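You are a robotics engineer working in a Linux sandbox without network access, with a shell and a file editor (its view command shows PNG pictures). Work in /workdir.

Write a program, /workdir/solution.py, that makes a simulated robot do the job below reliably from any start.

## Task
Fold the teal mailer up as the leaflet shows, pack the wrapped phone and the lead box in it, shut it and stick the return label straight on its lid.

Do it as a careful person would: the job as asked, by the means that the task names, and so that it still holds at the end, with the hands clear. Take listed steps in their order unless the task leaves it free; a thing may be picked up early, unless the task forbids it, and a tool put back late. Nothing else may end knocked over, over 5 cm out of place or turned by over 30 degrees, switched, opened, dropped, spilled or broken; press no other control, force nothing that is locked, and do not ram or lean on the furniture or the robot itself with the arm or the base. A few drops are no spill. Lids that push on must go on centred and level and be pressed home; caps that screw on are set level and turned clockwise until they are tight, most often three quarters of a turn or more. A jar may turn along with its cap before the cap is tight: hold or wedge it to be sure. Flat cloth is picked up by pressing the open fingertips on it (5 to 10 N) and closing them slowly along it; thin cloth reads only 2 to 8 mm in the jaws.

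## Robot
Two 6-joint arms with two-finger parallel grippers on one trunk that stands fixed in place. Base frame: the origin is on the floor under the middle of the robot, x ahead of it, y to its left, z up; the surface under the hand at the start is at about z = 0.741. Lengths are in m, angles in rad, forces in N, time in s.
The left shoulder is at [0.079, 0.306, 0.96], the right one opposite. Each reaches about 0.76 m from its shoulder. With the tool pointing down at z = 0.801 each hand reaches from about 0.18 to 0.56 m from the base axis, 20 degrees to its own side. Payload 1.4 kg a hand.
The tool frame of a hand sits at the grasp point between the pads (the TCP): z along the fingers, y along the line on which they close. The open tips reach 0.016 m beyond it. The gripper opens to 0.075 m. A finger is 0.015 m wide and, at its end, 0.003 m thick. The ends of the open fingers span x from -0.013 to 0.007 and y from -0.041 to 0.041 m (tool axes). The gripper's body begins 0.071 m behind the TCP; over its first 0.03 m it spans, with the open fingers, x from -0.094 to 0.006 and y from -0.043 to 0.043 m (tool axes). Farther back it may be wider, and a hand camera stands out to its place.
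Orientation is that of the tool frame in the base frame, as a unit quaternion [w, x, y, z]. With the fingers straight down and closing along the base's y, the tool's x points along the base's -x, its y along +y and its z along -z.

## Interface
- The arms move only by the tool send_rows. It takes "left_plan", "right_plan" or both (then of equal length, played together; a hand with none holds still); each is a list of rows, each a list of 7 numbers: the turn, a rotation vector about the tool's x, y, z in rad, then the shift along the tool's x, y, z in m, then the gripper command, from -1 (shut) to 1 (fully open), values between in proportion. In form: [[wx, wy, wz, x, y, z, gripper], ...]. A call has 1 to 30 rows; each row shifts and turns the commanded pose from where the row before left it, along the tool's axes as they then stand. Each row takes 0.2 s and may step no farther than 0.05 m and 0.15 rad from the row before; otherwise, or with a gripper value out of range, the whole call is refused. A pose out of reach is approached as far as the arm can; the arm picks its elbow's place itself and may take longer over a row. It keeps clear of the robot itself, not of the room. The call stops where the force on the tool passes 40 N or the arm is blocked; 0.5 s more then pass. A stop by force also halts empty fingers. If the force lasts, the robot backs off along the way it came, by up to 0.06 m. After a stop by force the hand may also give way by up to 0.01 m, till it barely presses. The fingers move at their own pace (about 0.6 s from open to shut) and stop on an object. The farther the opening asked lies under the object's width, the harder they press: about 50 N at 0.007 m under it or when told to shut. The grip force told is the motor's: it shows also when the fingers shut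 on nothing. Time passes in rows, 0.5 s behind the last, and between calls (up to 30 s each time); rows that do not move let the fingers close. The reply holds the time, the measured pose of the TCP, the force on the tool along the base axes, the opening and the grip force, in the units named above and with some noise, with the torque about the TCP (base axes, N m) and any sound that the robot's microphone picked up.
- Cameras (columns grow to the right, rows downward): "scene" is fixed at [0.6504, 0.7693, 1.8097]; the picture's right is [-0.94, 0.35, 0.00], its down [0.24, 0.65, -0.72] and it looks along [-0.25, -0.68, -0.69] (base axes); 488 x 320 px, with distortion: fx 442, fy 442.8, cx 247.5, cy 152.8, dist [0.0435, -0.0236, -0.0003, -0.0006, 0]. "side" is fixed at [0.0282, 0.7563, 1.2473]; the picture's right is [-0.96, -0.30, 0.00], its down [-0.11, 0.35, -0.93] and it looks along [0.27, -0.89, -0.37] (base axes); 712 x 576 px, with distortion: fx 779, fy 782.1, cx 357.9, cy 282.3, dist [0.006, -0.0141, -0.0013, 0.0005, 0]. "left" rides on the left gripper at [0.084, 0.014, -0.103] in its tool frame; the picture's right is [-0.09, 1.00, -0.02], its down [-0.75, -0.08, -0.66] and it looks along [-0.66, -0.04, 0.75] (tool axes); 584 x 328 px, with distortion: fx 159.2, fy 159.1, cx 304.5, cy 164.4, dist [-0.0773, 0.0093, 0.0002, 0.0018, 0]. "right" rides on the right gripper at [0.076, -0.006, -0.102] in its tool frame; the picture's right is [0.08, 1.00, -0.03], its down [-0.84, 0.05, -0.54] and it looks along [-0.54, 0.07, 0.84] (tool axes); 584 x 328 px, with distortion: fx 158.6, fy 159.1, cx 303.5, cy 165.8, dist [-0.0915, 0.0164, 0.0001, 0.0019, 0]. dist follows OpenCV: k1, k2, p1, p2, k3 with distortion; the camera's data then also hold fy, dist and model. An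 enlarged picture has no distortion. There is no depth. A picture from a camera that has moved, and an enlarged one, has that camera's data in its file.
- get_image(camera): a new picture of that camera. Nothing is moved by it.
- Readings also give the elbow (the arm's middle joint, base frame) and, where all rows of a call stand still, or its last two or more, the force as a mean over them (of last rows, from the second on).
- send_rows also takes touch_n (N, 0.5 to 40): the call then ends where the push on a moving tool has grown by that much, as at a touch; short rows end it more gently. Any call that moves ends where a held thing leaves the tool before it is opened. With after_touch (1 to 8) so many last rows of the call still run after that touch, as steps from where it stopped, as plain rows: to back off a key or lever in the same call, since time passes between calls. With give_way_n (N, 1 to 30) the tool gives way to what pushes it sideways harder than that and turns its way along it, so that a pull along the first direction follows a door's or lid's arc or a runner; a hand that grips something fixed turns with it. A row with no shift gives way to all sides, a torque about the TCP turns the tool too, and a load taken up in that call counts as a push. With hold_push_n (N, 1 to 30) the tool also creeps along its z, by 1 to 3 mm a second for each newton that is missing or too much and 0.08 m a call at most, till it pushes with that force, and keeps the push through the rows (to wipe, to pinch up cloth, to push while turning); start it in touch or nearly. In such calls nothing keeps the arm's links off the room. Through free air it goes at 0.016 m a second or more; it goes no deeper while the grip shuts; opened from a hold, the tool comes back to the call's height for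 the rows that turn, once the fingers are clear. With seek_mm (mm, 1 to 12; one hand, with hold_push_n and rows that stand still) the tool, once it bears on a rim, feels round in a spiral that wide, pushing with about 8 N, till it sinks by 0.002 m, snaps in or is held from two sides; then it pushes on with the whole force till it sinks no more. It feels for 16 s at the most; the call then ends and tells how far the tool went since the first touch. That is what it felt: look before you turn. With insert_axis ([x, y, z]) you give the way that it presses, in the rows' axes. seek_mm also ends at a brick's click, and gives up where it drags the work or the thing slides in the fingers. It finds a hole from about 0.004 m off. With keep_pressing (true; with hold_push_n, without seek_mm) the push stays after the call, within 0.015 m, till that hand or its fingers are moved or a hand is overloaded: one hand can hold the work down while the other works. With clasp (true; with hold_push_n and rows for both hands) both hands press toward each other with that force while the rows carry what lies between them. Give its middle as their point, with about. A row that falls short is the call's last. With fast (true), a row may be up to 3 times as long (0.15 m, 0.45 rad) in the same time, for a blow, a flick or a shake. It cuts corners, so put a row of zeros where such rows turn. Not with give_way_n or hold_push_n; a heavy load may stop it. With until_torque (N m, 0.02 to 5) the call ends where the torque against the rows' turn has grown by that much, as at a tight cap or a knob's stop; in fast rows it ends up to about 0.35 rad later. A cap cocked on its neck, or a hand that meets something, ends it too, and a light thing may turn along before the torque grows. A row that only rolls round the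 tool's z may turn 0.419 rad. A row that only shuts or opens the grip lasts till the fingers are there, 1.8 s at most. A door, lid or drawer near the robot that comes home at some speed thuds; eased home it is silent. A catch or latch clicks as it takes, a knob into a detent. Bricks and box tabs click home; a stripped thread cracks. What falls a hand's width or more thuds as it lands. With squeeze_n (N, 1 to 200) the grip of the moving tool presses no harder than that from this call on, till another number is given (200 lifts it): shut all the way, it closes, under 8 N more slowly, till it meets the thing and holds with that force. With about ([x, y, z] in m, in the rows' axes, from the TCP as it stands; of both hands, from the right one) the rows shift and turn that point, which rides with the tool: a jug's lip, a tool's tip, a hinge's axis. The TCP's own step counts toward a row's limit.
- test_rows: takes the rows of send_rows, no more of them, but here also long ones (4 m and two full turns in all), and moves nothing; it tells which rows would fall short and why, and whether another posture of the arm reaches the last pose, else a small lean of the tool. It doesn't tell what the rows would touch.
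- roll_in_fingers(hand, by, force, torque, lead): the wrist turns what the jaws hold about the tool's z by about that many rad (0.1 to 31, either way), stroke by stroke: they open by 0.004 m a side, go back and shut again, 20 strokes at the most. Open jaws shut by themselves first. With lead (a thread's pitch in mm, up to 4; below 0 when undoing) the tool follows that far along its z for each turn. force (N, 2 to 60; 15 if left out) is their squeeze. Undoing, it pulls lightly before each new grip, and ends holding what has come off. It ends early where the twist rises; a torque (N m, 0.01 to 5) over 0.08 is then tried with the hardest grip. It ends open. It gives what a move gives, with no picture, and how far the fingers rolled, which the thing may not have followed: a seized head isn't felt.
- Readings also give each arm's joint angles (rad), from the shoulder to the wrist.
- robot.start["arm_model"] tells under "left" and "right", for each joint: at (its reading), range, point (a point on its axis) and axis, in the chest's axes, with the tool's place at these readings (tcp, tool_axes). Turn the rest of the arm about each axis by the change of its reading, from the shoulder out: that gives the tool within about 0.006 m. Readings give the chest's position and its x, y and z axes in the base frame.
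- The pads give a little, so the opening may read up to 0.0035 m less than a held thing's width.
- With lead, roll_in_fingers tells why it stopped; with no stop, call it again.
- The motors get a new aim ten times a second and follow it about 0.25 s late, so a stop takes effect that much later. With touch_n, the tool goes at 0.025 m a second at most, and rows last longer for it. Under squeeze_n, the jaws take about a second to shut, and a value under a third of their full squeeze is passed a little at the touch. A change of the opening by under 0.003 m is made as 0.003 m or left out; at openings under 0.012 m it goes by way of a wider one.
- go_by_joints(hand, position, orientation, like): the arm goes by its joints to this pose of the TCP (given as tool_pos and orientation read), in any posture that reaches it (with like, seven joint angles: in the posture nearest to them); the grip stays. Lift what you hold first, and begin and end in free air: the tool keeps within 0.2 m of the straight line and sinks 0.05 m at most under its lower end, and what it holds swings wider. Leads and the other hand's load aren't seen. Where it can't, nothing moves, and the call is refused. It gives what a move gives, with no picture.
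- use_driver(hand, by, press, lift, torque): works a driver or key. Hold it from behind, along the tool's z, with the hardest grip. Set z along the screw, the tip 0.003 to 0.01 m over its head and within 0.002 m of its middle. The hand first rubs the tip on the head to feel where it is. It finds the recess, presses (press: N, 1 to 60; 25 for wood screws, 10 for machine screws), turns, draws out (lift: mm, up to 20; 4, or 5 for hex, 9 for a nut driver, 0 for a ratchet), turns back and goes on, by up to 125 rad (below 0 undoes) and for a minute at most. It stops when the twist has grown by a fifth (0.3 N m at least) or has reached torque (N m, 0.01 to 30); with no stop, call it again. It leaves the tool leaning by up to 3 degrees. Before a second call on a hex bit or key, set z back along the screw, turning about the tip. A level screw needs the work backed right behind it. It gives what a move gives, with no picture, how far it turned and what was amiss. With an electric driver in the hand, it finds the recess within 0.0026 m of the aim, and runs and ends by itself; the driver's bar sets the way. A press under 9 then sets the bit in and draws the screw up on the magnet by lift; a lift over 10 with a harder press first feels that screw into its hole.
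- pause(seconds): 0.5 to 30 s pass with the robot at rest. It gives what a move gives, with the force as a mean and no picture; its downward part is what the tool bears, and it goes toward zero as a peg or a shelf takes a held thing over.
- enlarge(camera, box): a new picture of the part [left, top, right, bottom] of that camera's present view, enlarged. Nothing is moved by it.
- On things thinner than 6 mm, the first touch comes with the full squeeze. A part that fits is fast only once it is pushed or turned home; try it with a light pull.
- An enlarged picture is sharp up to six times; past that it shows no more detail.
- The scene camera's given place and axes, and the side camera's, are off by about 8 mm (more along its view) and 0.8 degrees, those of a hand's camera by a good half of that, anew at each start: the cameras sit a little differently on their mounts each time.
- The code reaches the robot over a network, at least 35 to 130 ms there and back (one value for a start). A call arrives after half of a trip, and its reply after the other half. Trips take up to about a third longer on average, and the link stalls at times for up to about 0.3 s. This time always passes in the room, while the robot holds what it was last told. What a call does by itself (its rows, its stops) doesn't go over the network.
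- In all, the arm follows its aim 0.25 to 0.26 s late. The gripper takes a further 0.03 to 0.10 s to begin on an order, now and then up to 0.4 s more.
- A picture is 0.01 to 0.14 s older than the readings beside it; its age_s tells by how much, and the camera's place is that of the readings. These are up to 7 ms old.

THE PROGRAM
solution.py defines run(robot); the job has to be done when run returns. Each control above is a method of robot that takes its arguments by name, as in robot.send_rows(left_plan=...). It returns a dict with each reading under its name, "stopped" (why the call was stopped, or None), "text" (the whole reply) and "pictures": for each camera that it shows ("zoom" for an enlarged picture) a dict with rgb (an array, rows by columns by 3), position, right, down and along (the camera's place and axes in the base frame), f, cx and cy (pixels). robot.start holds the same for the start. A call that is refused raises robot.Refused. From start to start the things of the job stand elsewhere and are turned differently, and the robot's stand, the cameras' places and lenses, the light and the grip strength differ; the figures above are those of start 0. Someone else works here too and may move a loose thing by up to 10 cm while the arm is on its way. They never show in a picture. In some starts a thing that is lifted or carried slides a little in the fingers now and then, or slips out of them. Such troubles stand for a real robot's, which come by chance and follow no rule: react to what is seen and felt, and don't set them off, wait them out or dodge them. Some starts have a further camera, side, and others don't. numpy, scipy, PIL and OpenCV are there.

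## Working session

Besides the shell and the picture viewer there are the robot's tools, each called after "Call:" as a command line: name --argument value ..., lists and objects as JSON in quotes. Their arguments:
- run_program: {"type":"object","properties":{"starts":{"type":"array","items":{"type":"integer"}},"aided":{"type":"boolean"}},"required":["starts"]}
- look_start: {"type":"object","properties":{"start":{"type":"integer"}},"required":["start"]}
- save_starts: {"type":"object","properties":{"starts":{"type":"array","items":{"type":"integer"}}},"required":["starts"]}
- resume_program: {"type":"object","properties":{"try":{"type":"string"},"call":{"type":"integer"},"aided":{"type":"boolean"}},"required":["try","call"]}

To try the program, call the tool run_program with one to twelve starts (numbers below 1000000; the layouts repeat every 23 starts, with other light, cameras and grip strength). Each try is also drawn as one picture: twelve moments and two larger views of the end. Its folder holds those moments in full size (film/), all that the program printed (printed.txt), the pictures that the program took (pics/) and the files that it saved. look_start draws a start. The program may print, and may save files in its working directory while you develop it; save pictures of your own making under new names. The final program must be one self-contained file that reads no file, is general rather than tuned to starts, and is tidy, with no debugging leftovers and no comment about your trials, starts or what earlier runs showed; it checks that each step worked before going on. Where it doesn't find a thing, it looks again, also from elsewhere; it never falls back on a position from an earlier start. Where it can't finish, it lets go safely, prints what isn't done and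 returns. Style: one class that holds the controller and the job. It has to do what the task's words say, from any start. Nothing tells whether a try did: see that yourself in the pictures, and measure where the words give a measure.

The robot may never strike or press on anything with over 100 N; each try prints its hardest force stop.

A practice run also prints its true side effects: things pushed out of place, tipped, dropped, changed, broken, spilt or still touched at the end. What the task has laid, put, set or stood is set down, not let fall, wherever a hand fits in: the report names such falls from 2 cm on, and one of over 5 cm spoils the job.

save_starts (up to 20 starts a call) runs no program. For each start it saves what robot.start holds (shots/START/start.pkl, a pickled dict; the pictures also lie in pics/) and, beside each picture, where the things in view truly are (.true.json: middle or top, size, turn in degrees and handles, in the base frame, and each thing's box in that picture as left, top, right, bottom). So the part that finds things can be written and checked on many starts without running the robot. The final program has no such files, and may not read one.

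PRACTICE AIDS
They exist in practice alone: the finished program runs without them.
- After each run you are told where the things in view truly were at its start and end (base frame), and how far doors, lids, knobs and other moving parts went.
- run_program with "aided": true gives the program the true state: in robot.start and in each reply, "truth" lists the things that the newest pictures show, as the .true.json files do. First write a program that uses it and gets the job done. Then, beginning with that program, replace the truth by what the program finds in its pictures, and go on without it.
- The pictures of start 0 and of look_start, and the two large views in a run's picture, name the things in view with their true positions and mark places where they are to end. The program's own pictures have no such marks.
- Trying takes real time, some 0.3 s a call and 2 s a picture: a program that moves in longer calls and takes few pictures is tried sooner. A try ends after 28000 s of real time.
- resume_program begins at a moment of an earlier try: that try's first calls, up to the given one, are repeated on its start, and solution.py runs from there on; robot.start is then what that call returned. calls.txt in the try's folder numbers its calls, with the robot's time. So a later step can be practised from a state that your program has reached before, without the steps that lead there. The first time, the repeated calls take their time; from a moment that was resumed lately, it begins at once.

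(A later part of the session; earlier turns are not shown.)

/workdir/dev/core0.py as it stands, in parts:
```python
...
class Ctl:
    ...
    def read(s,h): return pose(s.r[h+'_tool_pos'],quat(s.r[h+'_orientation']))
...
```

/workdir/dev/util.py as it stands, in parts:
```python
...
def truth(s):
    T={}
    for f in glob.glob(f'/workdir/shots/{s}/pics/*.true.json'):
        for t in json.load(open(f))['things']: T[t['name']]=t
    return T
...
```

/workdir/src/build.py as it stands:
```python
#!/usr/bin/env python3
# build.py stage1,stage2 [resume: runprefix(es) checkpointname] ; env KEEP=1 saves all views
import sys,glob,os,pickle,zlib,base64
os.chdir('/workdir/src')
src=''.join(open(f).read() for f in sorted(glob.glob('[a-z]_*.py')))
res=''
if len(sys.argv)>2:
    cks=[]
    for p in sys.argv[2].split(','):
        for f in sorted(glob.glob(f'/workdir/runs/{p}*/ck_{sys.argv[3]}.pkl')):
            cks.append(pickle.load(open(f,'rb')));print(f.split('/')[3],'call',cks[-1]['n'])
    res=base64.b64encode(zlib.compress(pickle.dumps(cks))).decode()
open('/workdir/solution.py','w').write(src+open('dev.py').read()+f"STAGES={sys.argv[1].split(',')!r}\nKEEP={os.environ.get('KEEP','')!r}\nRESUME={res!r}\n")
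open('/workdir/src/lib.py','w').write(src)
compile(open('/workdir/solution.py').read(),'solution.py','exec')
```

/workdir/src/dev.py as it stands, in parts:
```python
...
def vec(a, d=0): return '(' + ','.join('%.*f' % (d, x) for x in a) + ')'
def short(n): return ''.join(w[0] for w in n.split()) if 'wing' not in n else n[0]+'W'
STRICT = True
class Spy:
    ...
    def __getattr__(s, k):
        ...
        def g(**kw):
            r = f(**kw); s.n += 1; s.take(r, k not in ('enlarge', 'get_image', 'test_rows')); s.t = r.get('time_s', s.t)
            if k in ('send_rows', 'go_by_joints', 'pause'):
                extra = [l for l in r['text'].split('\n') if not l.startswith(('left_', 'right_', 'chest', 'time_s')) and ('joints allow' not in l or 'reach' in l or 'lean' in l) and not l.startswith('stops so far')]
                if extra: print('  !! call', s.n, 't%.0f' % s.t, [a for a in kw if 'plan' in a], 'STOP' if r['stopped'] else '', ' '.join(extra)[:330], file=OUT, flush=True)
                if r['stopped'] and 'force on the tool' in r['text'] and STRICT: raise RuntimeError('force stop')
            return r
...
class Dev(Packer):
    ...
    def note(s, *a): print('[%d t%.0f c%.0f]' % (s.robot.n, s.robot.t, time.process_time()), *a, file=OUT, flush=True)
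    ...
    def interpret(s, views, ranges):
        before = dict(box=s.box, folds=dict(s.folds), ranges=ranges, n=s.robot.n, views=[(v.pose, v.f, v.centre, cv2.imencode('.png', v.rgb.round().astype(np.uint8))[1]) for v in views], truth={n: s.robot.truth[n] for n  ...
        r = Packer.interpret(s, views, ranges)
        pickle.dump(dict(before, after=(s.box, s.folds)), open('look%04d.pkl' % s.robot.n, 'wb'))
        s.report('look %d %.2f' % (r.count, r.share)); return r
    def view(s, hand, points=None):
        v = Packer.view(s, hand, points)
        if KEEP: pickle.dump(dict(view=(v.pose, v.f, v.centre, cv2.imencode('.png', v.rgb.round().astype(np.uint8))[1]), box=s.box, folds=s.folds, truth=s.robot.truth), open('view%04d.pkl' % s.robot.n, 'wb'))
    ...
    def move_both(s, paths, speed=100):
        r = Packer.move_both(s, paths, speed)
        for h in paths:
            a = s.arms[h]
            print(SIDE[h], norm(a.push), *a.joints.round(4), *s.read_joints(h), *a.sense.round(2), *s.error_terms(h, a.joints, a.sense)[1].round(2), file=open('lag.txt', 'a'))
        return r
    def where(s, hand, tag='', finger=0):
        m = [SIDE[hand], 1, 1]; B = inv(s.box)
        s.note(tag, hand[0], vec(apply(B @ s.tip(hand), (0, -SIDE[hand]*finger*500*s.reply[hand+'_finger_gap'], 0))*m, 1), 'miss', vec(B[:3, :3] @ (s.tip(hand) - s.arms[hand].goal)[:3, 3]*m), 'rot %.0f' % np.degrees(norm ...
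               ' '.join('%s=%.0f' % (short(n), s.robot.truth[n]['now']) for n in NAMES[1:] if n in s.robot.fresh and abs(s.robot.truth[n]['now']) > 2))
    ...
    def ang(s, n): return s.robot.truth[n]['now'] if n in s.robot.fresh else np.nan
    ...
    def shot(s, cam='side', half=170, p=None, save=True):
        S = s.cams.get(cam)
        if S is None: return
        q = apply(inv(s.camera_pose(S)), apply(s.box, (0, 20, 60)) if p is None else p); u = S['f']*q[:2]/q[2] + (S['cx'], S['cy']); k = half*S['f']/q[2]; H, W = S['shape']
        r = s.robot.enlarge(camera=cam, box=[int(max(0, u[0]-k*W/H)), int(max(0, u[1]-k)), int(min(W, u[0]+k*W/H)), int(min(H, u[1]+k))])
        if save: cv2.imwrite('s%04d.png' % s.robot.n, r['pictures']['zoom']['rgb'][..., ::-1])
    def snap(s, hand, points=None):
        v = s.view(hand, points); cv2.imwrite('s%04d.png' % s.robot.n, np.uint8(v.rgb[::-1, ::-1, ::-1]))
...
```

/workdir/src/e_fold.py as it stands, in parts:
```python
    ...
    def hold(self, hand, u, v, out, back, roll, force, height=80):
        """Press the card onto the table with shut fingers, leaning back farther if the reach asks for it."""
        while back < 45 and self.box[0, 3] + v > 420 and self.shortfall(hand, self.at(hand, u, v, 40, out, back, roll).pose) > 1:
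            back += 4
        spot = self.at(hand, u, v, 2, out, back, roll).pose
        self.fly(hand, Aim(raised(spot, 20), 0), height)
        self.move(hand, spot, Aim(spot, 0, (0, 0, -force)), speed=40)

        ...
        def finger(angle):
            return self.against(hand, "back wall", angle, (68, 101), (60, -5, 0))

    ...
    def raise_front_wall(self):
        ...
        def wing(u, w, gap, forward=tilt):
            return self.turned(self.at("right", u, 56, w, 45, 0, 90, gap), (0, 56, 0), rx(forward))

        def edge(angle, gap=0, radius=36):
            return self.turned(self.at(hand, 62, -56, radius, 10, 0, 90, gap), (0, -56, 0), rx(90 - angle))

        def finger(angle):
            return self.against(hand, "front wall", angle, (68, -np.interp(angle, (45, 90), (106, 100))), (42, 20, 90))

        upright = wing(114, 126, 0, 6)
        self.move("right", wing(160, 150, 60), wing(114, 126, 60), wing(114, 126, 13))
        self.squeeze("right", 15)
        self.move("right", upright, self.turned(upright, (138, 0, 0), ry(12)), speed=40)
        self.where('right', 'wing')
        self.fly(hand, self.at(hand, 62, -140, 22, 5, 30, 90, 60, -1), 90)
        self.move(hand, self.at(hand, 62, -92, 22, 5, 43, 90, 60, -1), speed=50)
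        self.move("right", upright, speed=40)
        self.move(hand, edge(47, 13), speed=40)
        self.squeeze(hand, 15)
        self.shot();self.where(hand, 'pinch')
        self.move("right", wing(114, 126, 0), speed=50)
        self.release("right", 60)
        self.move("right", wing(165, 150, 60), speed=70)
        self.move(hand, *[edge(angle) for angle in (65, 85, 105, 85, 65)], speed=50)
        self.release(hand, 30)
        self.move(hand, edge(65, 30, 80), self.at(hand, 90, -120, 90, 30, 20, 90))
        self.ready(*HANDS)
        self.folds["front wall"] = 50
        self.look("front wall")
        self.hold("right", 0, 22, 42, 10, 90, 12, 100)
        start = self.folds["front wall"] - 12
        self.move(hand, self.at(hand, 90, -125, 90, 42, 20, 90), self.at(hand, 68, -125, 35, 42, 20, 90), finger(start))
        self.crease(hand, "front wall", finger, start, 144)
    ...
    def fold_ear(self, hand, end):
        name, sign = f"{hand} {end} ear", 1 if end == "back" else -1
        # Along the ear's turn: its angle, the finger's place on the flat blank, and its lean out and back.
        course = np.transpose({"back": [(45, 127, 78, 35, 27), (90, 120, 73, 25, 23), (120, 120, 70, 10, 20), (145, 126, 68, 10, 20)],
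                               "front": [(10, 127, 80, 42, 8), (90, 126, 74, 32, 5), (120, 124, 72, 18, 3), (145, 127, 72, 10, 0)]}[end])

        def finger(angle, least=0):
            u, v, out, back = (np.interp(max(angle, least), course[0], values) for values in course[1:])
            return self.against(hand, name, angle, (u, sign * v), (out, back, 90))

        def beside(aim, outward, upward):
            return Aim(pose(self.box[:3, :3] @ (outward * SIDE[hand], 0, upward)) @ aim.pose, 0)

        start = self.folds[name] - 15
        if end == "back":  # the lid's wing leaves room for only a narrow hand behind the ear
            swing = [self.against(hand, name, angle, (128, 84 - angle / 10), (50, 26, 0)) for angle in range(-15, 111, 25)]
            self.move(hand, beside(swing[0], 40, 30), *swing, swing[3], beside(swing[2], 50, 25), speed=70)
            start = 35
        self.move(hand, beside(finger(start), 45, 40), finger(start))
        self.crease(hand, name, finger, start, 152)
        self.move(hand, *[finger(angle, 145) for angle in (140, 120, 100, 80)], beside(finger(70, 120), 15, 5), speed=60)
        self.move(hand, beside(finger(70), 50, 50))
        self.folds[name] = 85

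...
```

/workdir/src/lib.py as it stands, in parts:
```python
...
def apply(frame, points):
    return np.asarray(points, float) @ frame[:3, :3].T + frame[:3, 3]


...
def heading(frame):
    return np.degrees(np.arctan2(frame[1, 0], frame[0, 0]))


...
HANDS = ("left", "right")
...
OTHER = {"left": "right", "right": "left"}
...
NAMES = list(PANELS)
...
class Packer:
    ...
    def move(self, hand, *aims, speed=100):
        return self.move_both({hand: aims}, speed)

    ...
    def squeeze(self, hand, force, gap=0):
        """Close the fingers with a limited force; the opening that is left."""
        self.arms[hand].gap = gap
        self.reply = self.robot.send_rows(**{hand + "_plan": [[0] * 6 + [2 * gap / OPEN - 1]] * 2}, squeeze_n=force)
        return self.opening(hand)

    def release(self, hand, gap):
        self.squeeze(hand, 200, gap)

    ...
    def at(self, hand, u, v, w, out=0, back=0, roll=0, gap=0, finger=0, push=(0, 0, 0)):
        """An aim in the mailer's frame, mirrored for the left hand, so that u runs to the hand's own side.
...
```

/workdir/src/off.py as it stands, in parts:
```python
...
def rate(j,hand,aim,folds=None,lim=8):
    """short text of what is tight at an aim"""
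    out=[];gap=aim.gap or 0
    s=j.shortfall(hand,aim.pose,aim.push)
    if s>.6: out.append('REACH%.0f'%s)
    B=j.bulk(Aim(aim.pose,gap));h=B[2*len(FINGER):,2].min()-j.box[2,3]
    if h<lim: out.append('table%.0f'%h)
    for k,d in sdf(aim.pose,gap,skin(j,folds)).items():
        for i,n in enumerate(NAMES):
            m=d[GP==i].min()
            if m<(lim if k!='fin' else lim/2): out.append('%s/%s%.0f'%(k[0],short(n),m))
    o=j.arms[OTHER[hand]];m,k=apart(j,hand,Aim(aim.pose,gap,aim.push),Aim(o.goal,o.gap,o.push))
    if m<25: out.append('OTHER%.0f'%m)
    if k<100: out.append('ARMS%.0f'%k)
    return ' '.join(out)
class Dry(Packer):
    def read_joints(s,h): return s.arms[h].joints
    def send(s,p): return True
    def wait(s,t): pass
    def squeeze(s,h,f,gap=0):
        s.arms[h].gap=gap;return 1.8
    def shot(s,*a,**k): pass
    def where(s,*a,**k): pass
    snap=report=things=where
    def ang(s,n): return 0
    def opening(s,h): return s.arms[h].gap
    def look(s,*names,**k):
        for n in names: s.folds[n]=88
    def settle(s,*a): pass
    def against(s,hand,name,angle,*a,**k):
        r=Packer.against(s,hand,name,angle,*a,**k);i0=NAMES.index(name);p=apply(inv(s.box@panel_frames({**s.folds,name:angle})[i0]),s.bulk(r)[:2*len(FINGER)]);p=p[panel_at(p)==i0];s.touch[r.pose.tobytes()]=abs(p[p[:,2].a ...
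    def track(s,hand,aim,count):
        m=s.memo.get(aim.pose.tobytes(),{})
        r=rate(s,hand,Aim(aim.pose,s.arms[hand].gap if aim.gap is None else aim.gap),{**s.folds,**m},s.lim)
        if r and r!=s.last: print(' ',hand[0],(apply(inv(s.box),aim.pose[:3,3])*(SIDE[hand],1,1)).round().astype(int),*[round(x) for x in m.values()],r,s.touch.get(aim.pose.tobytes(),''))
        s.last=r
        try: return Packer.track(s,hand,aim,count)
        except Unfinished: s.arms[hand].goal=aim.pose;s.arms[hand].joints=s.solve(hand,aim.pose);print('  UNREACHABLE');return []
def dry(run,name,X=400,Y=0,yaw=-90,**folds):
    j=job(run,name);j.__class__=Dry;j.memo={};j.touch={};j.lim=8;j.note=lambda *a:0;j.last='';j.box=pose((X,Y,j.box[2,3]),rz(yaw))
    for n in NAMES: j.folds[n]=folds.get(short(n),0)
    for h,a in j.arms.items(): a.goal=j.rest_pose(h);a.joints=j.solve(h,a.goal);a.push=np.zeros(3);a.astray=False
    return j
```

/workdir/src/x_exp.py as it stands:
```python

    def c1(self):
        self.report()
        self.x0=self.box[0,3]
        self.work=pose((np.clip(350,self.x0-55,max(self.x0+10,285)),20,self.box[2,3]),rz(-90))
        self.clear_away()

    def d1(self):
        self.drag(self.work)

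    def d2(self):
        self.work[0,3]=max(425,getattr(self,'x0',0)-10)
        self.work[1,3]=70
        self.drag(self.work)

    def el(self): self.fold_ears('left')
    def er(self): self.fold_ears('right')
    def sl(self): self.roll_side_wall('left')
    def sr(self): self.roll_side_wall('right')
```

```bash
cd /workdir; rm -f view/a.png; dev/L 90 5 290
```

```text
# 050_start14
[169 t277 c1] wing r (139.1,42.2,127.3) miss (-1,-1,-0) rot 0 F (-0,4,0) gap 1.6 l=3 lW=15 rW=-3
[175 t288 c1] pinch l (64.7,-83.5,24.1) miss (3,-3,-2) rot 2 F (-1,0,2) gap 5.2 fw=29 rW=-5
[185 t309 c1] look 502 0.68 [447.  64.] -92.3 err [-0.  0.] -0.3 tilt 0 fw=38 bw=75 lW=15(15)
[190 t322 c1] front wall aim 144 felt 127 true 123.7
[192 t324 c1] front wall aim 158 felt 145 true 141.4
[194 t327 c1] over 144 l (63.2,-37.4,18.1) miss (-5,-20,-3) rot 5 F (3,-8,8) gap 0.0 fw=143 bw=75 lfe=-12 rfe=-12
[200 t338 c2] look 439 0.74 [447.  64.] -92.1 err [-1.  1.] -0.1 tilt 0 fw=81 bw=75 lW=12(15)
[202 t340 c2] == checkpoint raise_front_wall call 202
[207 t353 c2] back wall aim 144 felt 132 true 131.6
[209 t354 c2] back wall aim 158 felt 135 true 134.0
[211 t356 c2] back wall aim 169.7 felt 135 true 134.1
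[213 t357 c2] back wall aim 181.39999999999998 felt 135 true 134.2
[215 t361 c2] over 144 l (66.7,30.8,33.3) miss (-1,20,27) rot 6 F (1,2,7) gap 0.0 fw=106 bw=134 l=-11 lW=10
[221 t374 c2] look 393 0.68 [446.  64.] -91.9 err [-1.  2.] 0.1 tilt 0 fw=81 bw=80 lW=14(15)
[222 t376 c2] == checkpoint crease_back_wall call 222
[226 t380 c3] look 354 0.64 [446.  64.] -92.2 err [-1.  1.] -0.2 tilt 0 fw=81(82) bw=79 lW=14(15)
[231 t399 c3] left back ear aim 152 felt 149 true 146.5
[233 t400 c3] left back ear aim 155.9 felt 151 true 147.8
[235 t404 c3] over 152 l (59.6,37.2,16.3) miss (3,-2,1) rot 1 F (1,-3,1) gap 0.0 bw=78 lbe=148 lW=15
[240 t416 c3] left front ear aim 152 felt 157 true 9.3
[242 t420 c3] over 152 l (66.3,-39.4,21.5) miss (7,-7,2) rot 2 F (3,-4,2) gap 0.0 fw=104 bw=71 lfe=9 lbe=76
[249 t432 c3] look 446 0.63 [464.  62.] -98.8 err [-1.  1.] 0.2 tilt 0 fw=80 bw=71 lfe=92(9) lbe=75(76) lW=16
[250 t434 c3] == checkpoint el call 250
[254 t438 c4] look 243 0.48 [464.  62.] -99.0 err [-1.  1.] 0.0 tilt 0 fw=81(82) bw=70 lfe=105(9) lbe=86(76) lW=16(15)
[259 t457 c4] right back ear aim 152 felt 146 true 145.0
[261 t458 c4] right back ear aim 159.8 felt 154 true 152.4
[263 t462 c4] over 152 r (56.8,41.7,19.2) miss (2,-3,2) rot 1 F (3,-3,0) gap 0.0 bw=68 lfe=9 lbe=76 rbe=152
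[268 t474 c4] right front ear aim 152 felt 112 true 36.5
[270 t475 c4] right front ear aim 166 felt 145 true 130.3
[272 t476 c4] right front ear aim 175.1 felt 157 true 158.9
[274 t480 c4] over 152 r (51.0,-48.9,22.4) miss (0,2,5) rot 2 F (-2,1,-0) gap 0.0 fw=74 lfe=9 lbe=76 rfe=159 rbe=87
[281 t492 c5] look 356 0.55 [462.  69.] -101.3 err [-1.  0.] -0.3 tilt 0 fw=79 bw=67 lfe=92(9) lbe=75(76) lW=14 rfe=80(73) rbe=85(87)
[282 t494 c5] == checkpoint er call 282
[289 t504 c5] clamp r (87.8,-5.7,15.7) miss (-1,-1,6) rot 0 F (0,-1,4) gap 1.0 fw=70 bw=67 lfe=9 rfe=91 rbe=87
[292 t508 c5] tipped r (92.2,-1.8,12.0) miss (1,3,2) rot 0 F (-2,2,2) gap 1.3 fw=76 bw=67 rfe=89 rbe=87 row=15
[295 t513 c5] under l (175.7,-5.7,14.6) miss (4,2,-0) rot 1 F (2,3,-2) gap 0.0 fw=80 bw=67 lfe=9 lbe=76 low=4 lwt=29 liw=14 rfe=95 rbe=87 row=3
[297 t518 c5] up l (82.4,8.0,83.8) miss (24,16,3) rot 6 F (6,3,0) gap 49.4 fw=84 bw=67 lfe=9 lbe=76 low=3 lwt=90 liw=10 rfe=100 rbe=87
[299 t520 c5] roll l (117.8,7.2,50.2) miss (23,16,5) rot 6 F (6,2,1) gap 49.4 fw=84 bw=67 lfe=9 lbe=76 low=3 lwt=90 liw=10 rfe=100 rbe=87
[301 t522 c5] roll l (117.1,7.0,50.2) miss (24,16,9) rot 6 F (5,0,1) gap 44.2 fw=84 bw=67 lfe=9 lbe=76 low=3 lwt=91 liw=10 rfe=101 rbe=87
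[303 t524 c5] roll l (99.8,0.1,38.8) miss (7,8,5) rot 2 F (1,-3,1) gap 35.9 fw=84 bw=67 lfe=3 lbe=76 lwt=120 liw=10 rfe=101 rbe=87
[305 t525 c5] roll l (95.7,-1.9,33.3) miss (3,6,6) rot 1 F (1,-2,3) gap 25.7 fw=84 bw=67 lfe=3 lbe=77 lwt=130 liw=10 rfe=101 rbe=87
[307 t526 c5] pinch l (89.6,-2.2,30.4) miss (-6,6,8) rot 2 F (-2,-0,4) gap 14.8 fw=84 bw=67 lfe=3 lbe=82 lwt=139 liw=8 rfe=101 rbe=87
[309 t532 c5] pinch l (88.4,-2.0,30.5) miss (-7,6,8) rot 3 F (-1,-2,8) gap 13.5 fw=84 bw=67 lfe=3 lbe=82 lwt=146 rfe=101 rbe=87
[316 t542 c5] look 300 0.43 [456.  39.] -106.3 err [1. 0.] -0.3 tilt 0 fw=78 bw=67 lfe=69(6) lbe=82(85) lW=14 low=52(1) lwt=70(85) liw=71(1) rfe=95(91) rbe=91(87)
[318 t543 c5] == checkpoint sl call 318
```

View /workdir/view/a.png

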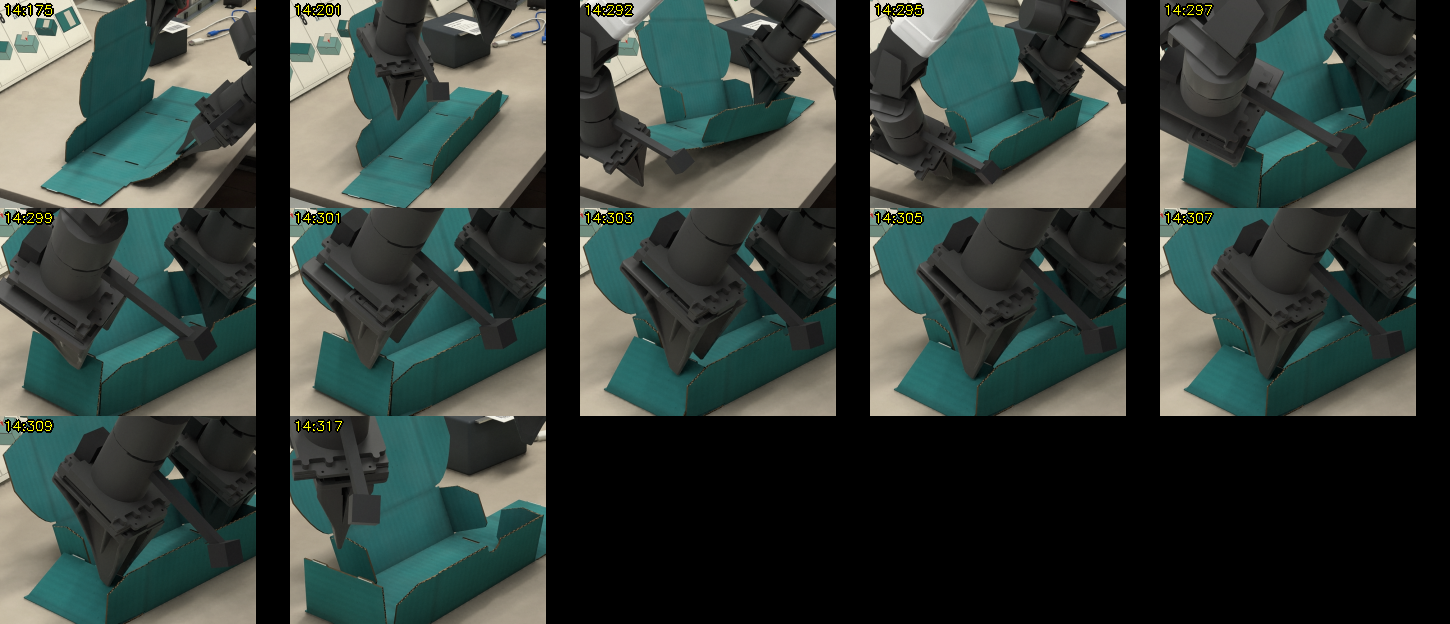

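```bash
cd /workdir/src; python3 - <<'E'
s=open('e_fold.py').read()
s=s.replace('''"front": [(10, 127, 80, 42, 8), (90, 126, 74, 32, 5),''','''"front": [(0, 130, 66, 42, 36), (45, 130, 66, 45, 26), (90, 126, 68, 40, 10),''')
s=s.replace('''        self.where('right', 'wing')
''','''        self.peek('tipped', 'front wall')
''')
s=s.replace('''        self.move("right", upright, speed=40)
        self.move(hand, edge(47, 13), speed=40)
        self.squeeze(hand, 15)
        self.shot();self.where(hand, 'pinch')
''','''        self.peek('under', 'front wall');self.where(hand, 'under', -1)
        self.move_both({"right": [upright], hand: [self.at(hand, 62, -78, 20, 5, 43, 90, 60, -1)]}, speed=40)
        self.peek('down', 'front wall');self.where(hand, 'down', -1)
        self.move(hand, self.at(hand, 62, -78, 20, 5, 43, 90, 13, -1), speed=40)
        self.peek('near', 'front wall');self.where(hand, 'near', -1)
        self.squeeze(hand, 15)
        self.peek('pinch', 'front wall');self.where(hand, 'pinch')
''').replace("def edge(angle, gap=0, radius=36):","def edge(angle, gap=0, radius=32):")
s=s.replace('''        self.move(hand, beside(finger(70), 50, 50))
''','''        self.peek('back')
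        self.move(hand, beside(finger(70), 50, 50))
        self.peek('off')
''').replace('''            start = 35
''','''            start = 35
            self.peek('swing')
''')
open('e_fold.py','w').write(s)
s=open('dev.py').read()
s=s.replace('''    def snap(''','''    def peek(s, tag='', *names):
        s.shot(); s.shot('scene', save=False); R = s.robot; B = inv(s.box); m = R.truth['teal mailer']
        loc = lambda n: vec(apply(B, 1e3*np.array(R.truth[n]['centre']) + s.G)) if n in R.fresh else '?'
        s.note(tag, loc('teal mailer'), 'yaw %.0f tilt %s' % (m['yaw'] - heading(s.box), m['tilt']), *[short(n) + loc(n) for n in names], *['%s=%.0f' % (short(n), R.truth[n]['now']) for n in NAMES[1:] if n in R.fresh and abs(R.truth[n]['now']) > 2])
    def snap(''')
open('dev.py','w').write(s)
E
./build.py raise_front_wall,el,er,sl 049_start14 crease_back_wall
/workdir/dev/T <<'E' | tail -22
j=dry('043_start14','d1',438,64,-92,bw=78,fw=81,lW=15)
j.peek=lambda *a:0
j.hold('right', 125, -5, 38, 10, 90, 8)
j.fold_ear('left','front')
E
```

```text
049_start14 call 166
  r [125  -5   2] f/row-0 
  l [128 -71   8] -15 table-5 f/lfe1 [135.  63.]
  l [130 -55  10] 9 table-1 f/lfe2 [127.  71.]
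  l [126 -40  13] 33 table3 f/lfe1 [129.  71.]
  l [115 -27  15] 57 f/lfe1 [129.  71.]
  l [ 92 -20  20] 104 f/lfe2 [125. 105.]
  l [ 59 -32  20] 152 f/lfe1 [140.  89.]
  l [120 -25  21] 80 f/lfe0 [121. 105.]
```

```bash
cd /workdir/src; sed -i 's/"front": \[(0, 130, 66, 42, 36), (45, 130, 66, 45, 26), (90, 126, 68, 40, 10),/"front": [(0, 130, 67, 20, 32), (45, 132, 67, 28, 25), (90, 128, 69, 30, 10),/' e_fold.py; sed -i "s/if h<lim: out.append/if h<32: out.append/" off.py; sed -i "s/snap=report=things=where/snap=report=things=peek=where/" off.py
./build.py raise_front_wall,el,er,sl 049_start14 crease_back_wall
/workdir/dev/T <<'E' | tail -32
for h in HANDS:
  j=dry('043_start14','d1',438,64,-92,bw=78,fw=81,lW=15)
  j.hold(OTHER[h], 125, -5, 38, 10, 90, 8)
  j.fold_ear(h,'front')
E
```

```text
049_start14 call 166
  r [125  -5   2] table22 f/row-0 
  l [128 -72   9] -15 f/lfe2 [135.  66.]
  l [131 -55  11] 9 f/lfe1 [126.  70.]
  l [ 78 -20  22] 128 f/lfe2 [134.  99.]
  l [ 59 -32  20] 152 f/lfe1 [140.  89.]
  l [120 -25  21] 80 f/lfe0 [121. 105.]
  l [125  -5   2] table22 f/low-1 
  r [128 -72   9] -15 f/rfe2 [135.  66.]
  r [131 -55  11] 9 f/rfe1 [126.  70.]
  r [120 -25  21] 80 f/rfe0 [121. 105.]
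```

Call:
resume_program --try "049_start14" --call 166 --aided true

```text
start 14: the program ran to its end; ended at 458 s after 122 calls; force stops 1, the hardest at 40 N; side effects: mailer front is still touched; picture: runs/051_start14/film.png
truly, at the start (base frame, m): teal mailer middle [0.36, -0.04, 0.737], turned -100.0 degrees; wrapped phone middle [0.601, 0.161, 0.744], turned -140.0 degrees; teal mailer inside top [0.364, -0.041, 0.738], turned -100.0 degrees; lead box middle [0.392, 0.243, 0.745], turned -154.0 degrees; return label middle [0.521, -0.296, 0.811], turned -110.0 degrees; teal mailer left front ear middle [0.297, 0.085, 0.737], turned to -0.0 degrees (shut 90.0, open 0.0); teal mailer right outer wall middle [0.339, -0.159, 0.737], turned to -0.0 degrees (shut 90.0, open 0.0); teal mailer right front ear middle [0.258, -0.137, 0.737], turned to -0.0 degrees (shut 90.0, open 0.0); teal mailer left wall top middle [0.386, 0.109, 0.737], turned to 0.0 degrees (shut 90.0, open 0.0); teal mailer right wall top middle [0.334, -0.189, 0.737], turned to 0.0 degrees (shut 90.0, open 0.0); teal mailer left outer wall middle [0.381, 0.078, 0.737], turned to -0.0 degrees (shut 90.0, open 0.0); teal mailer left inner wall middle [0.391, 0.139, 0.737], turned to 0.0 degrees (shut 90.0, open 0.0); teal mailer front wall middle [0.277, -0.026, 0.737], turned to 0.0 degrees (shut 90.0, open 0.0); teal mailer right inner wall middle [0.329, -0.22, 0.737], turned to 0.0 degrees (shut 90.0, open 0.0); teal mailer right back ear middle [0.423, -0.166, 0.737], turned to 0.0 degrees (shut 90.0, open 0.0); teal mailer back wall middle [0.444, -0.055, 0.737], turned to -0.0 degrees (shut 90.0, open 0.0)
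truly, at the end (base frame, m): teal mailer middle [0.503, 0.083, 0.746], turned -87.0 degrees; wrapped phone middle [0.397, 0.386, 0.744], turned -90.0 degrees; teal mailer inside top [0.507, 0.083, 0.748], turned -87.0 degrees; lead box middle [0.302, 0.378, 0.745], turned -90.0 degrees; return label middle [0.521, -0.296, 0.811], turned -110.0 degrees; teal mailer right front ear middle [0.428, -0.035, 0.737], turned to 0.7 degrees (shut 90.0, open 0.0); teal mailer front wall middle [0.42, 0.078, 0.737], turned to 10.0 degrees (shut 90.0, open 0.0); teal mailer right outer wall middle [0.511, -0.037, 0.746], turned to 0.1 degrees (shut 90.0, open 0.0); teal mailer right wall top middle [0.513, -0.068, 0.747], turned to 0.9 degrees (shut 90.0, open 0.0); teal mailer right inner wall middle [0.514, -0.099, 0.748], turned to 1.0 degrees (shut 90.0, open 0.0); teal mailer left inner wall middle [0.492, 0.265, 0.748], turned to 0.7 degrees (shut 90.0, open 0.0); teal mailer left wall top middle [0.494, 0.234, 0.747], turned to 1.1 degrees (shut 90.0, open 0.0); teal mailer left front ear middle [0.414, 0.191, 0.737], turned to 0.1 degrees (shut 90.0, open 0.0); teal mailer left outer wall middle [0.496, 0.203, 0.746], turned to 0.1 degrees (shut 90.0, open 0.0); teal mailer right back ear middle [0.57, -0.026, 0.783], turned to -0.9 degrees (shut 90.0, open 0.0); teal mailer left lid wing middle [0.565, 0.19, 0.87], turned to 14.9 degrees (shut 90.0, open 0.0)
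truly, parts that move: teal mailer left front ear turns from 90 (shut) to 0 (open) degrees: -0 at the start, -0.8 to 0.1 on the way, 0.1 at the end; teal mailer right outer wall turns from 90 (shut) to 0 (open) degrees: -0 at the start, -0.2 to 2 on the way, 0.1 at the end; teal mailer right front ear turns from 90 (shut) to 0 (open) degrees: -0 at the start, -0.6 to 1.2 on the way, 0.7 at the end; teal mailer left wall top turns from 90 (shut) to 0 (open) degrees: 0 at the start, 0 to 1.3 on the way, 1.1 at the end; teal mailer right wall top turns from 90 (shut) to 0 (open) degrees: 0 at the start, 0 to 7.2 on the way, 0.9 at the end; teal mailer left outer wall turns from 90 (shut) to 0 (open) degrees: -0 at the start, -0.1 to 1.9 on the way, 0.1 at the end; teal mailer left inner wall turns from 90 (shut) to 0 (open) degrees: 0 at the start, 0 to 0.7 on the way, 0.7 at the end; teal mailer front wall turns from 90 (shut) to 0 (open) degrees: 0 at the start, -2.5 to 22.1 on the way, 10 at the end
```

```bash
cd /workdir; rm -f view/a.png; dev/L 90 6 250
```

```text
# 051_start14
[171 t278 c1] tipped (4,-4,33) yaw -2 tilt 13 fw? l=4 lW=15 rW=-2
[175 t283 c1] under (3,-1,32) yaw -3 tilt 13 fw(-0,-87,32) l=4 rW=-3 rwt=7
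[175 t283 c1] under l (65.2,-94.7,20.2) miss (3,-3,-2) rot 1 F (-1,-1,2) gap 59.5 l=4 rW=-3 rwt=7
[178 t285 c1] down (6,9,12) yaw -4 tilt 12 fw(0,-75,29) rW=-3
[178 t285 c1] down l (65.0,-81.8,16.9) miss (2,-4,-4) rot 2 F (1,-3,1) gap 59.5 rW=-3
[181 t286 c1] near (5,11,4) yaw -5 tilt 4 fw(-2,-74,11) rW=-4
[181 t286 c1] near l (66.3,-93.6,7.6) miss (5,-5,-3) rot 1 F (0,1,1) gap 41.6 rW=-4
[184 t290 c1] pinch (4,16,1) yaw -7 tilt 2 fw(-6,-66,14) fw=22 rW=-6
[184 t290 c1] pinch l (66.4,-78.4,22.5) miss (4,-5,-2) rot 2 F (-0,0,2) gap 6.0 fw=22 rW=-6
  !! call 188 t300 ['left_plan'] STOP stopped in row 19 (left hand): the held thing left the tool; the commanded pose is now the measured one
[194 t310 c1] look 171 0.22 [440.  69.] -92.0 err [-48.   3.] 0.0 tilt 0 fw=86 bw=114 lW=20(15)
[199 t322 c1] front wall aim 144 felt 144 true 17.6
[201 t326 c1] over 144 l (68.0,-25.1,27.8) miss (0,-2,-2) rot 1 F (-0,-2,3) gap 0.0 fw=18 bw=74
[207 t336 c2] look 160 0.21 [446.  77.] -92.1 err [-47.   3.] -0.1 tilt 0 fw=129 bw=117 lW=4(15) rfe=6(1)
[209 t338 c2] == checkpoint raise_front_wall call 209
[213 t343 c2] look 73 0.13 [435.  77.] -92.4 err [-57.   3.] -0.4 tilt 11 fw=108(11) bw=108 lfe=22(0) lW=23(15) rfe=32(-0)
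[217 t352 c2] swing (1,58,5) yaw 0 tilt 6 fw=6
[220 t361 c2] left back ear aim 152 felt 154 true -0.2
[222 t365 c2] over 152 l (62.3,23.7,5.6) miss (0,-0,-0) rot 0 F (2,-3,1) gap 0.0 fw=6 bw=74
[225 t368 c2] back (-0,58,5) yaw 0 tilt 5 fw=5
[228 t370 c2] off (-0,58,5) yaw 0 tilt 5 lW=15
[231 t377 c2] left front ear aim 152 felt 150 true -0.0
[233 t378 c2] left front ear aim 154.6 felt 152 true -0.0
[235 t382 c2] over 152 l (64.5,-15.4,6.7) miss (1,1,1) rot 1 F (1,2,-1) gap 0.0 fw=6
[238 t385 c2] back (-0,58,5) yaw 0 tilt 6 fw=6
[241 t387 c3] off (-0,58,5) yaw 0 tilt 6 fw=6
[246 t394 c3] look 138 0.19 [444.  79.] -92.3 err [-51.   2.] -0.3 tilt 0 fw=84 bw=111 lfe=51(-0) lbe=37(-0) lW=22(15) rfe=16(-1)
[247 t396 c3] == checkpoint el call 247
[251 t401 c3] look 72 0.15 [444.  79.] -92.2 err [-51.   3.] -0.2 tilt 0 fw=81(12) bw=115 lfe=51(-1) lbe=26(-0) lW=22(15) rfe=14(-1)
[255 t410 c3] swing (3,47,0) yaw -2 tilt 0 fw=9
[258 t419 c3] right back ear aim 152 felt 137 true -1.0
[260 t421 c3] right back ear aim 166 felt 140 true -1.0
[262 t422 c3] right back ear aim 180 felt 157 true -1.0
[264 t426 c3] over 152 r (89.8,24.2,0.9) miss (39,-11,-5) rot 9 F (8,-4,7) gap 0.0 fw=9
[267 t429 c3] back (2,53,0) yaw 0 tilt 0 fw=9
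[270 t430 c3] off (3,53,0) yaw 0 tilt 0 fw=9
[273 t438 c3] right front ear aim 152 felt 157 true -0.1
[275 t441 c4] over 152 r (95.5,-52.6,-0.7) miss (36,-20,-21) rot 10 F (9,-4,2) gap 0.0 fw=8 lW=15
[278 t445 c4] back (-4,66,0) yaw 5 tilt 0 fw=8 lW=15
[281 t446 c4] off (-4,66,0) yaw 5 tilt 0 fw=8 lW=15
[286 t454 c4] look 73 0.14 [451.  80.] -90.9 err [-58.  -1.] -3.9 tilt 0 fw=71(13) bw=120 lfe=40(-1) lbe=20(-0) lW=22(15) rfe=31(-0) rbe=47
[287 t456 c4] == checkpoint er call 287
  !! call 288 t458 ['right_plan'] STOP stopped in row 10 (right hand): the force on the tool passed its limit at 40 N (the readings are from after the stop); the commanded pose is now the measured one
[288 t458 c4] FAILED RuntimeError('force stop') [('sl', 1200), ('roll_side_wall', 1150), ('fly', 512), ('move', 383), ('move_both', 1251), ('move_both', 393), ('send', 453), ('g', 1225)]
```

View /workdir/view/a.png

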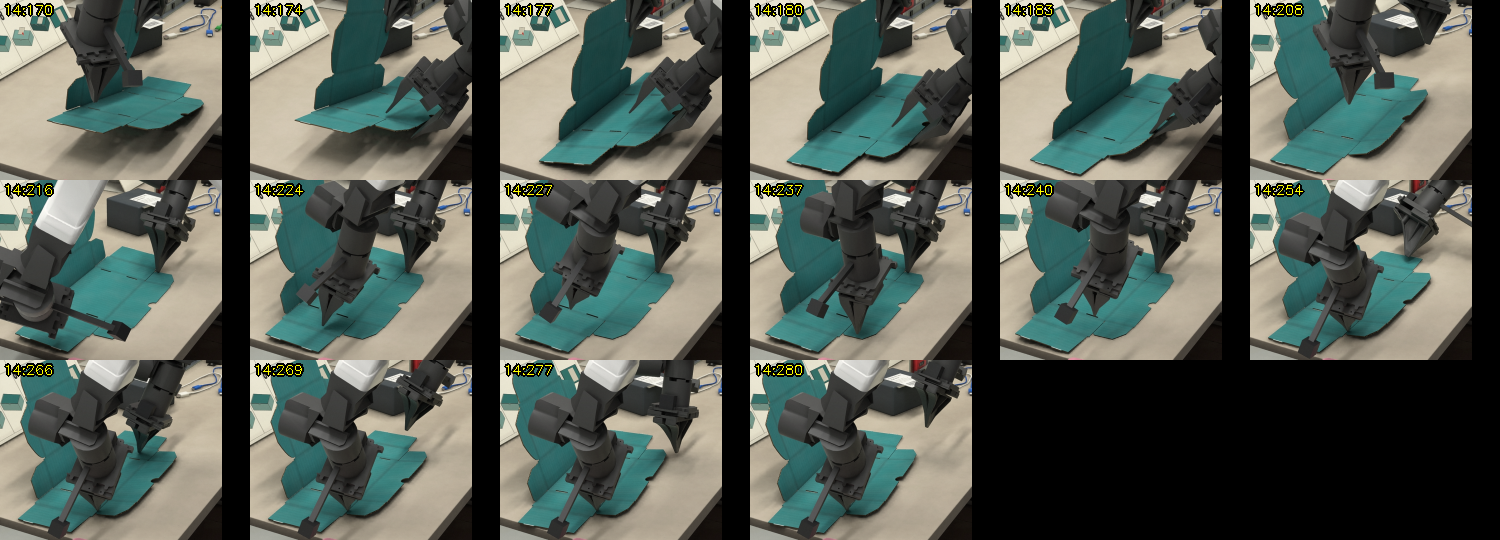

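```bash
cd /workdir/src; python3 - <<'E'
s=open('e_fold.py').read()
a=s.index("        self.peek('under', 'front wall')");b=s.index("        self.peek('pinch', 'front wall')")
s=s[:a]+'''        self.move_both({"right": [upright], hand: [self.at(hand, 62, -88, 23, 5, 43, 90, 30, -1)]}, speed=40)
        self.peek('down', 'front wall');self.where(hand, 'down', -1)
        self.move(hand, self.at(hand, 62, -88, 21, 5, 43, 90, 13, -1), speed=20)
        self.squeeze(hand, 25)
'''+s[b:]
s=s.replace("        self.peek('tipped', 'front wall')\n","")
s=s.replace('''self.move("right", wing(114, 126, 0), speed=50)''','''self.move_both({"right": [wing(114, 126, 0)], hand: [edge(47)]}, speed=50)''')
s=s.replace('''        self.move(hand, *[edge(angle) for angle in (65, 85, 105, 85, 65)], speed=50)
''','''        self.peek('free', 'front wall')
        self.move(hand, *[edge(angle) for angle in (65, 85, 105)], speed=50)
        self.peek('105', 'front wall');self.where(hand, '105')
        self.move(hand, *[edge(angle) for angle in (85, 65)], speed=50)
''')
open('e_fold.py','w').write(s)
s=open('dev.py').read()
s=s.replace('''(r.count, r.share)); return r''','''(r.count, r.share))
        if STRICT and (r.share < .3 or any(abs(s.folds[n] - s.ang(n)) > 25 for n in NAMES[1:])): raise RuntimeError('lost')
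        return r''')
s=s.replace("if r['stopped'] and 'force on the tool' in r['text'] and STRICT","if r['stopped'] and STRICT")
open('dev.py','w').write(s)
open('x_exp.py','a').write("    def fix(self): self.release('left', 0)\n")
E
./build.py fix,raise_front_wall,el,er,sl 049_start14 crease_back_wall
```

```text
049_start14 call 166
```

Call:
resume_program --try "049_start14" --call 166 --aided true

```text
start 14: the program ran to its end; ended at 505 s after 159 calls; force stops 0; side effects: none; picture: runs/052_start14/film.png
truly, at the start (base frame, m): teal mailer middle [0.36, -0.04, 0.737], turned -100.0 degrees; wrapped phone middle [0.601, 0.161, 0.744], turned -140.0 degrees; teal mailer inside top [0.364, -0.041, 0.738], turned -100.0 degrees; lead box middle [0.392, 0.243, 0.745], turned -154.0 degrees; return label middle [0.521, -0.296, 0.811], turned -110.0 degrees; teal mailer left front ear middle [0.297, 0.085, 0.737], turned to -0.0 degrees (shut 90.0, open 0.0); teal mailer right outer wall middle [0.339, -0.159, 0.737], turned to -0.0 degrees (shut 90.0, open 0.0); teal mailer right front ear middle [0.258, -0.137, 0.737], turned to -0.0 degrees (shut 90.0, open 0.0); teal mailer left wall top middle [0.386, 0.109, 0.737], turned to 0.0 degrees (shut 90.0, open 0.0); teal mailer right wall top middle [0.334, -0.189, 0.737], turned to 0.0 degrees (shut 90.0, open 0.0); teal mailer left outer wall middle [0.381, 0.078, 0.737], turned to -0.0 degrees (shut 90.0, open 0.0); teal mailer left inner wall middle [0.391, 0.139, 0.737], turned to 0.0 degrees (shut 90.0, open 0.0); teal mailer front wall middle [0.277, -0.026, 0.737], turned to 0.0 degrees (shut 90.0, open 0.0); teal mailer right inner wall middle [0.329, -0.22, 0.737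], turned to 0.0 degrees (shut 90.0, open 0.0); teal mailer right back ear middle [0.423, -0.166, 0.737], turned to 0.0 degrees (shut 90.0, open 0.0); teal mailer back wall middle [0.444, -0.055, 0.737], turned to -0.0 degrees (shut 90.0, open 0.0)
truly, at the end (base frame, m): teal mailer middle [0.427, 0.066, 0.737], turned -87.0 degrees; wrapped phone middle [0.397, 0.386, 0.744], turned -90.0 degrees; teal mailer inside top [0.431, 0.066, 0.738], turned -87.0 degrees; lead box middle [0.302, 0.378, 0.745], turned -90.0 degrees; return label middle [0.521, -0.296, 0.811], turned -110.0 degrees; teal mailer left wall top middle [0.42, 0.176, 0.791], turned to 90.4 degrees (shut 90.0, open 0.0); teal mailer left inner wall middle [0.422, 0.153, 0.811], turned to -19.9 degrees (shut 90.0, open 0.0); teal mailer right front ear middle [0.391, -0.025, 0.771], turned to 88.5 degrees (shut 90.0, open 0.0); teal mailer left outer wall middle [0.421, 0.168, 0.764], turned to 67.7 degrees (shut 90.0, open 0.0); teal mailer right inner wall middle [0.438, -0.115, 0.746], turned to 1.0 degrees (shut 90.0, open 0.0); teal mailer right wall top middle [0.436, -0.085, 0.742], turned to 1.0 degrees (shut 90.0, open 0.0); teal mailer left lid wing middle [0.519, 0.175, 0.843], turned to 15.0 degrees (shut 90.0, open 0.0); teal mailer left front ear middle [0.38, 0.146, 0.77], turned to 103.3 degrees (shut 90.0, open 0.0); teal mailer right outer wall middle [0.434, -0.054, 0.739], turned to 5.0 degrees (shut 90.0, open 0.0); teal mailer left back ear middle [0.467, 0.152, 0.772], turned to 101.6 degrees (shut 90.0, open 0.0); teal mailer right back ear middle [0.477, -0.02, 0.772], turned to 88.4 degrees (shut 90.0, open 0.0)
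truly, parts that move: teal mailer left front ear turns from 90 (shut) to 0 (open) degrees: -0 at the start, -15 to 172 on the way, 103.3 at the end; teal mailer right outer wall turns from 90 (shut) to 0 (open) degrees: -0 at the start, -0 to 17.1 on the way, 5 at the end; teal mailer right front ear turns from 90 (shut) to 0 (open) degrees: -0 at the start, -15 to 159.4 on the way, 88.5 at the end; teal mailer left wall top turns from 90 (shut) to 0 (open) degrees: 0 at the start, 0 to 166.9 on the way, 90.4 at the end; teal mailer right wall top turns from 90 (shut) to 0 (open) degrees: 0 at the start, 0 to 6.4 on the way, 1 at the end; teal mailer left outer wall turns from 90 (shut) to 0 (open) degrees: -0 at the start, -0.7 to 118.8 on the way, 67.7 at the end; teal mailer left inner wall turns from 90 (shut) to 0 (open) degrees: 0 at the start, -57.1 to 12.6 on the way, -19.9 at the end; teal mailer front wall turns from 90 (shut) to 0 (open) degrees: 0 at the start, -2.7 to 145.2 on the way, 71.4 at the end
```

```bash
cd /workdir; rm -f view/a.png; dev/L 90 6 250
```

```text
# 052_start14
[168 t270 c1] == checkpoint fix call 168
[176 t286 c1] down (2,2,13) yaw -4 tilt 11 fw(-3,-82,29) l=2 rW=-4
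[176 t286 c1] down l (67.6,-93.0,20.5) miss (5,-5,-3) rot 1 F (1,-0,2) gap 30.4 l=2 rW=-4
[180 t290 c1] pinch (4,-2,1) yaw -3 tilt 1 fw(1,-79,23) fw=44 l=2 rW=-2
[180 t290 c1] pinch l (63.1,-81.1,28.5) miss (1,2,3) rot 2 F (-1,0,2) gap 2.3 fw=44 l=2 rW=-2
[185 t295 c1] free (2,-1,2) yaw -5 tilt 2 fw(-5,-78,22) fw=45 bw=79
[188 t299 c1] 105 (5,13,3) yaw -2 tilt 2 fw(2,-38,31) fw=101 bw=78 lW=15
[188 t299 c1] 105 l (61.5,-37.9,36.4) miss (-0,10,5) rot 3 F (0,-2,3) gap 1.8 fw=101 bw=78 lW=15
[195 t312 c1] look 478 0.65 [430.  63.] -92.4 err [0. 1.] -0.4 tilt 0 fw=50 bw=79 lW=15(15)
[200 t325 c1] front wall aim 144 felt 135 true 133.4
[202 t326 c1] front wall aim 155.7 felt 144 true 143.3
[204 t330 c1] over 144 l (65.2,-31.7,21.5) miss (-3,-14,-1) rot 4 F (2,-7,6) gap 0.0 fw=145 bw=78 lfe=-15 rfe=-15
[210 t341 c2] look 402 0.69 [432.  64.] -92.1 err [1. 1.] -0.1 tilt 0 fw=82 bw=79 lW=12(15)
[212 t342 c2] == checkpoint raise_front_wall call 212
[216 t347 c2] look 342 0.62 [431.  65.] -92.5 err [-0.  1.] -0.5 tilt 0 fw=82 bw=79 lW=13(15)
[220 t356 c2] swing (1,0,0) yaw 0 tilt 0 lbe=49 lW=15
[223 t366 c2] left back ear aim 152 felt 149 true 146.8
[225 t367 c2] left back ear aim 155.9 felt 151 true 148.7
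[227 t371 c2] over 152 l (60.1,37.7,17.0) miss (4,-1,1) rot 1 F (3,-4,2) gap 0.0 bw=75 lbe=149 lW=15
[230 t374 c2] back (1,2,0) yaw -1 tilt 0 lbe=80 lW=15
[233 t376 c2] off (1,2,0) yaw -1 tilt 0 lbe=80 lW=15
[236 t383 c2] left front ear aim 152 felt 112 true 85.6
[238 t385 c2] left front ear aim 166 felt 157 true 160.2
[240 t388 c2] over 152 l (55.6,-41.4,22.3) miss (3,2,4) rot 2 F (-1,3,0) gap 0.0 fw=76 bw=70 lfe=160 lbe=80
[243 t392 c3] back (3,2,0) yaw 0 tilt 0 lfe=51 lbe=80
[246 t394 c3] off (3,2,0) yaw 0 tilt 0 lfe=73 lbe=80 lW=15
[251 t401 c3] look 362 0.59 [431.  63.] -92.0 err [-1.  1.] 0.0 tilt 0 fw=65 bw=71 lfe=71(73) lbe=84(80) lW=14(15) rfe=21(-1)
[252 t403 c3] == checkpoint el call 252
[256 t408 c3] look 271 0.52 [432.  63.] -92.2 err [-0.  1.] -0.2 tilt 0 fw=66 bw=70 lfe=72(73) lbe=78(80) lW=16(15) rfe=18(-1)
[260 t417 c3] swing (1,0,0) yaw 0 tilt 0 lfe=73 lbe=80 rbe=51
[263 t426 c3] right back ear aim 152 felt 146 true 147.5
[265 t428 c3] right back ear aim 159.8 felt 153 true 153.9
[267 t431 c3] over 152 r (56.9,40.6,18.0) miss (2,-4,1) rot 1 F (4,-4,2) gap 0.0 bw=73 lfe=73 lbe=80 rbe=154
[270 t434 c3] back (1,0,0) yaw 0 tilt 0 lfe=73 lbe=80 rbe=88
[273 t436 c3] off (1,0,0) yaw 0 tilt 0 lfe=73 lbe=80 rbe=88
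[276 t443 c3] right front ear aim 152 felt 151 true 159.4
[278 t447 c3] over 152 r (58.9,-43.0,24.5) miss (2,-1,1) rot 1 F (4,-3,2) gap 0.0 fw=76 bw=69 lfe=74 lbe=80 rfe=159 rbe=88
[281 t450 c3] back (1,1,0) yaw 0 tilt 0 lfe=74 lbe=80 lW=15 rfe=92 rbe=88
[284 t452 c3] off (1,1,0) yaw 0 tilt 0 lfe=74 lbe=80 lW=15 rfe=92 rbe=88
[289 t460 c4] look 381 0.61 [432.  63.] -91.4 err [-1.  1.] 0.6 tilt 0 fw=71 bw=69 lfe=77(74) lbe=78(80) lW=14(15) rfe=97(92) rbe=93(88)
[290 t461 c4] == checkpoint er call 290
[298 t471 c4] clamp r (87.3,-4.4,16.5) miss (-1,1,6) rot 0 F (1,-1,8) gap 0.8 fw=74 bw=69 lfe=74 lW=15 rfe=90 rbe=88
[301 t476 c4] tipped r (92.0,-4.1,16.4) miss (0,1,6) rot 0 F (0,0,4) gap 0.8 fw=74 bw=69 rfe=90 rbe=88 row=17
[304 t480 c4] under l (173.6,-10.7,13.0) miss (2,-3,-2) rot 1 F (2,1,1) gap 0.0 fw=74 lfe=74 lbe=80 low=27 lwt=9 liw=8 rfe=91 rbe=88 row=5
[306 t486 c4] up l (61.8,-7.5,81.5) miss (3,0,-1) rot 1 F (2,-0,2) gap 51.0 fw=74 lfe=141 lbe=132 low=107 lwt=9 liw=7 rfe=93 rbe=88 row=5
[308 t488 c4] roll l (91.8,-5.4,48.7) miss (-1,2,5) rot 1 F (1,-0,-1) gap 48.1 fw=74 lfe=154 lbe=141 low=115 lwt=13 liw=11 rfe=93 rbe=88 row=5
[310 t490 c4] roll l (86.6,-4.9,47.2) miss (-7,3,8) rot 2 F (1,-4,3) gap 45.2 fw=76 lfe=165 lbe=144 low=118 lwt=39 liw=13 rfe=93 rbe=88 row=5
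[312 t492 c4] roll l (83.7,-4.4,39.1) miss (-9,3,7) rot 2 F (0,-3,3) gap 35.6 fw=76 lfe=170 lbe=164 low=119 lwt=93 liw=10 rfe=92 rbe=88 row=5
[314 t493 c4] roll l (77.2,-1.5,38.4) miss (-16,6,12) rot 3 F (-1,-2,5) gap 26.0 fw=77 lfe=172 lbe=169 low=116 lwt=107 liw=8 rfe=92 rbe=88 row=5
[316 t495 c4] pinch l (73.3,-1.9,38.3) miss (-24,6,17) rot 5 F (-2,-5,13) gap 17.7 fw=76 lfe=172 lbe=169 low=118 lwt=165 liw=-56 rfe=92 rbe=88 row=5
[318 t496 c4] pinch l (74.3,-1.9,38.0) miss (-23,6,17) rot 5 F (-3,-5,15) gap 17.7 fw=76 lfe=172 lbe=169 low=118 lwt=167 liw=-57 rfe=93 rbe=88 row=5
[325 t505 c4] look 248 0.38 [432.  63.] -86.2 err [0. 0.] 0.8 tilt 0 fw=70 bw=66 lfe=67(103) lbe=64(102) lW=13(15) low=67(68) lwt=80(90) liw=91(-20) rfe=95(88) rbe=88(88) row=0(5)
[325 t505 c4] FAILED RuntimeError('lost') [('sl', 1200), ('roll_side_wall', 1181), ('look', 687), ('interpret', 1247)]
```

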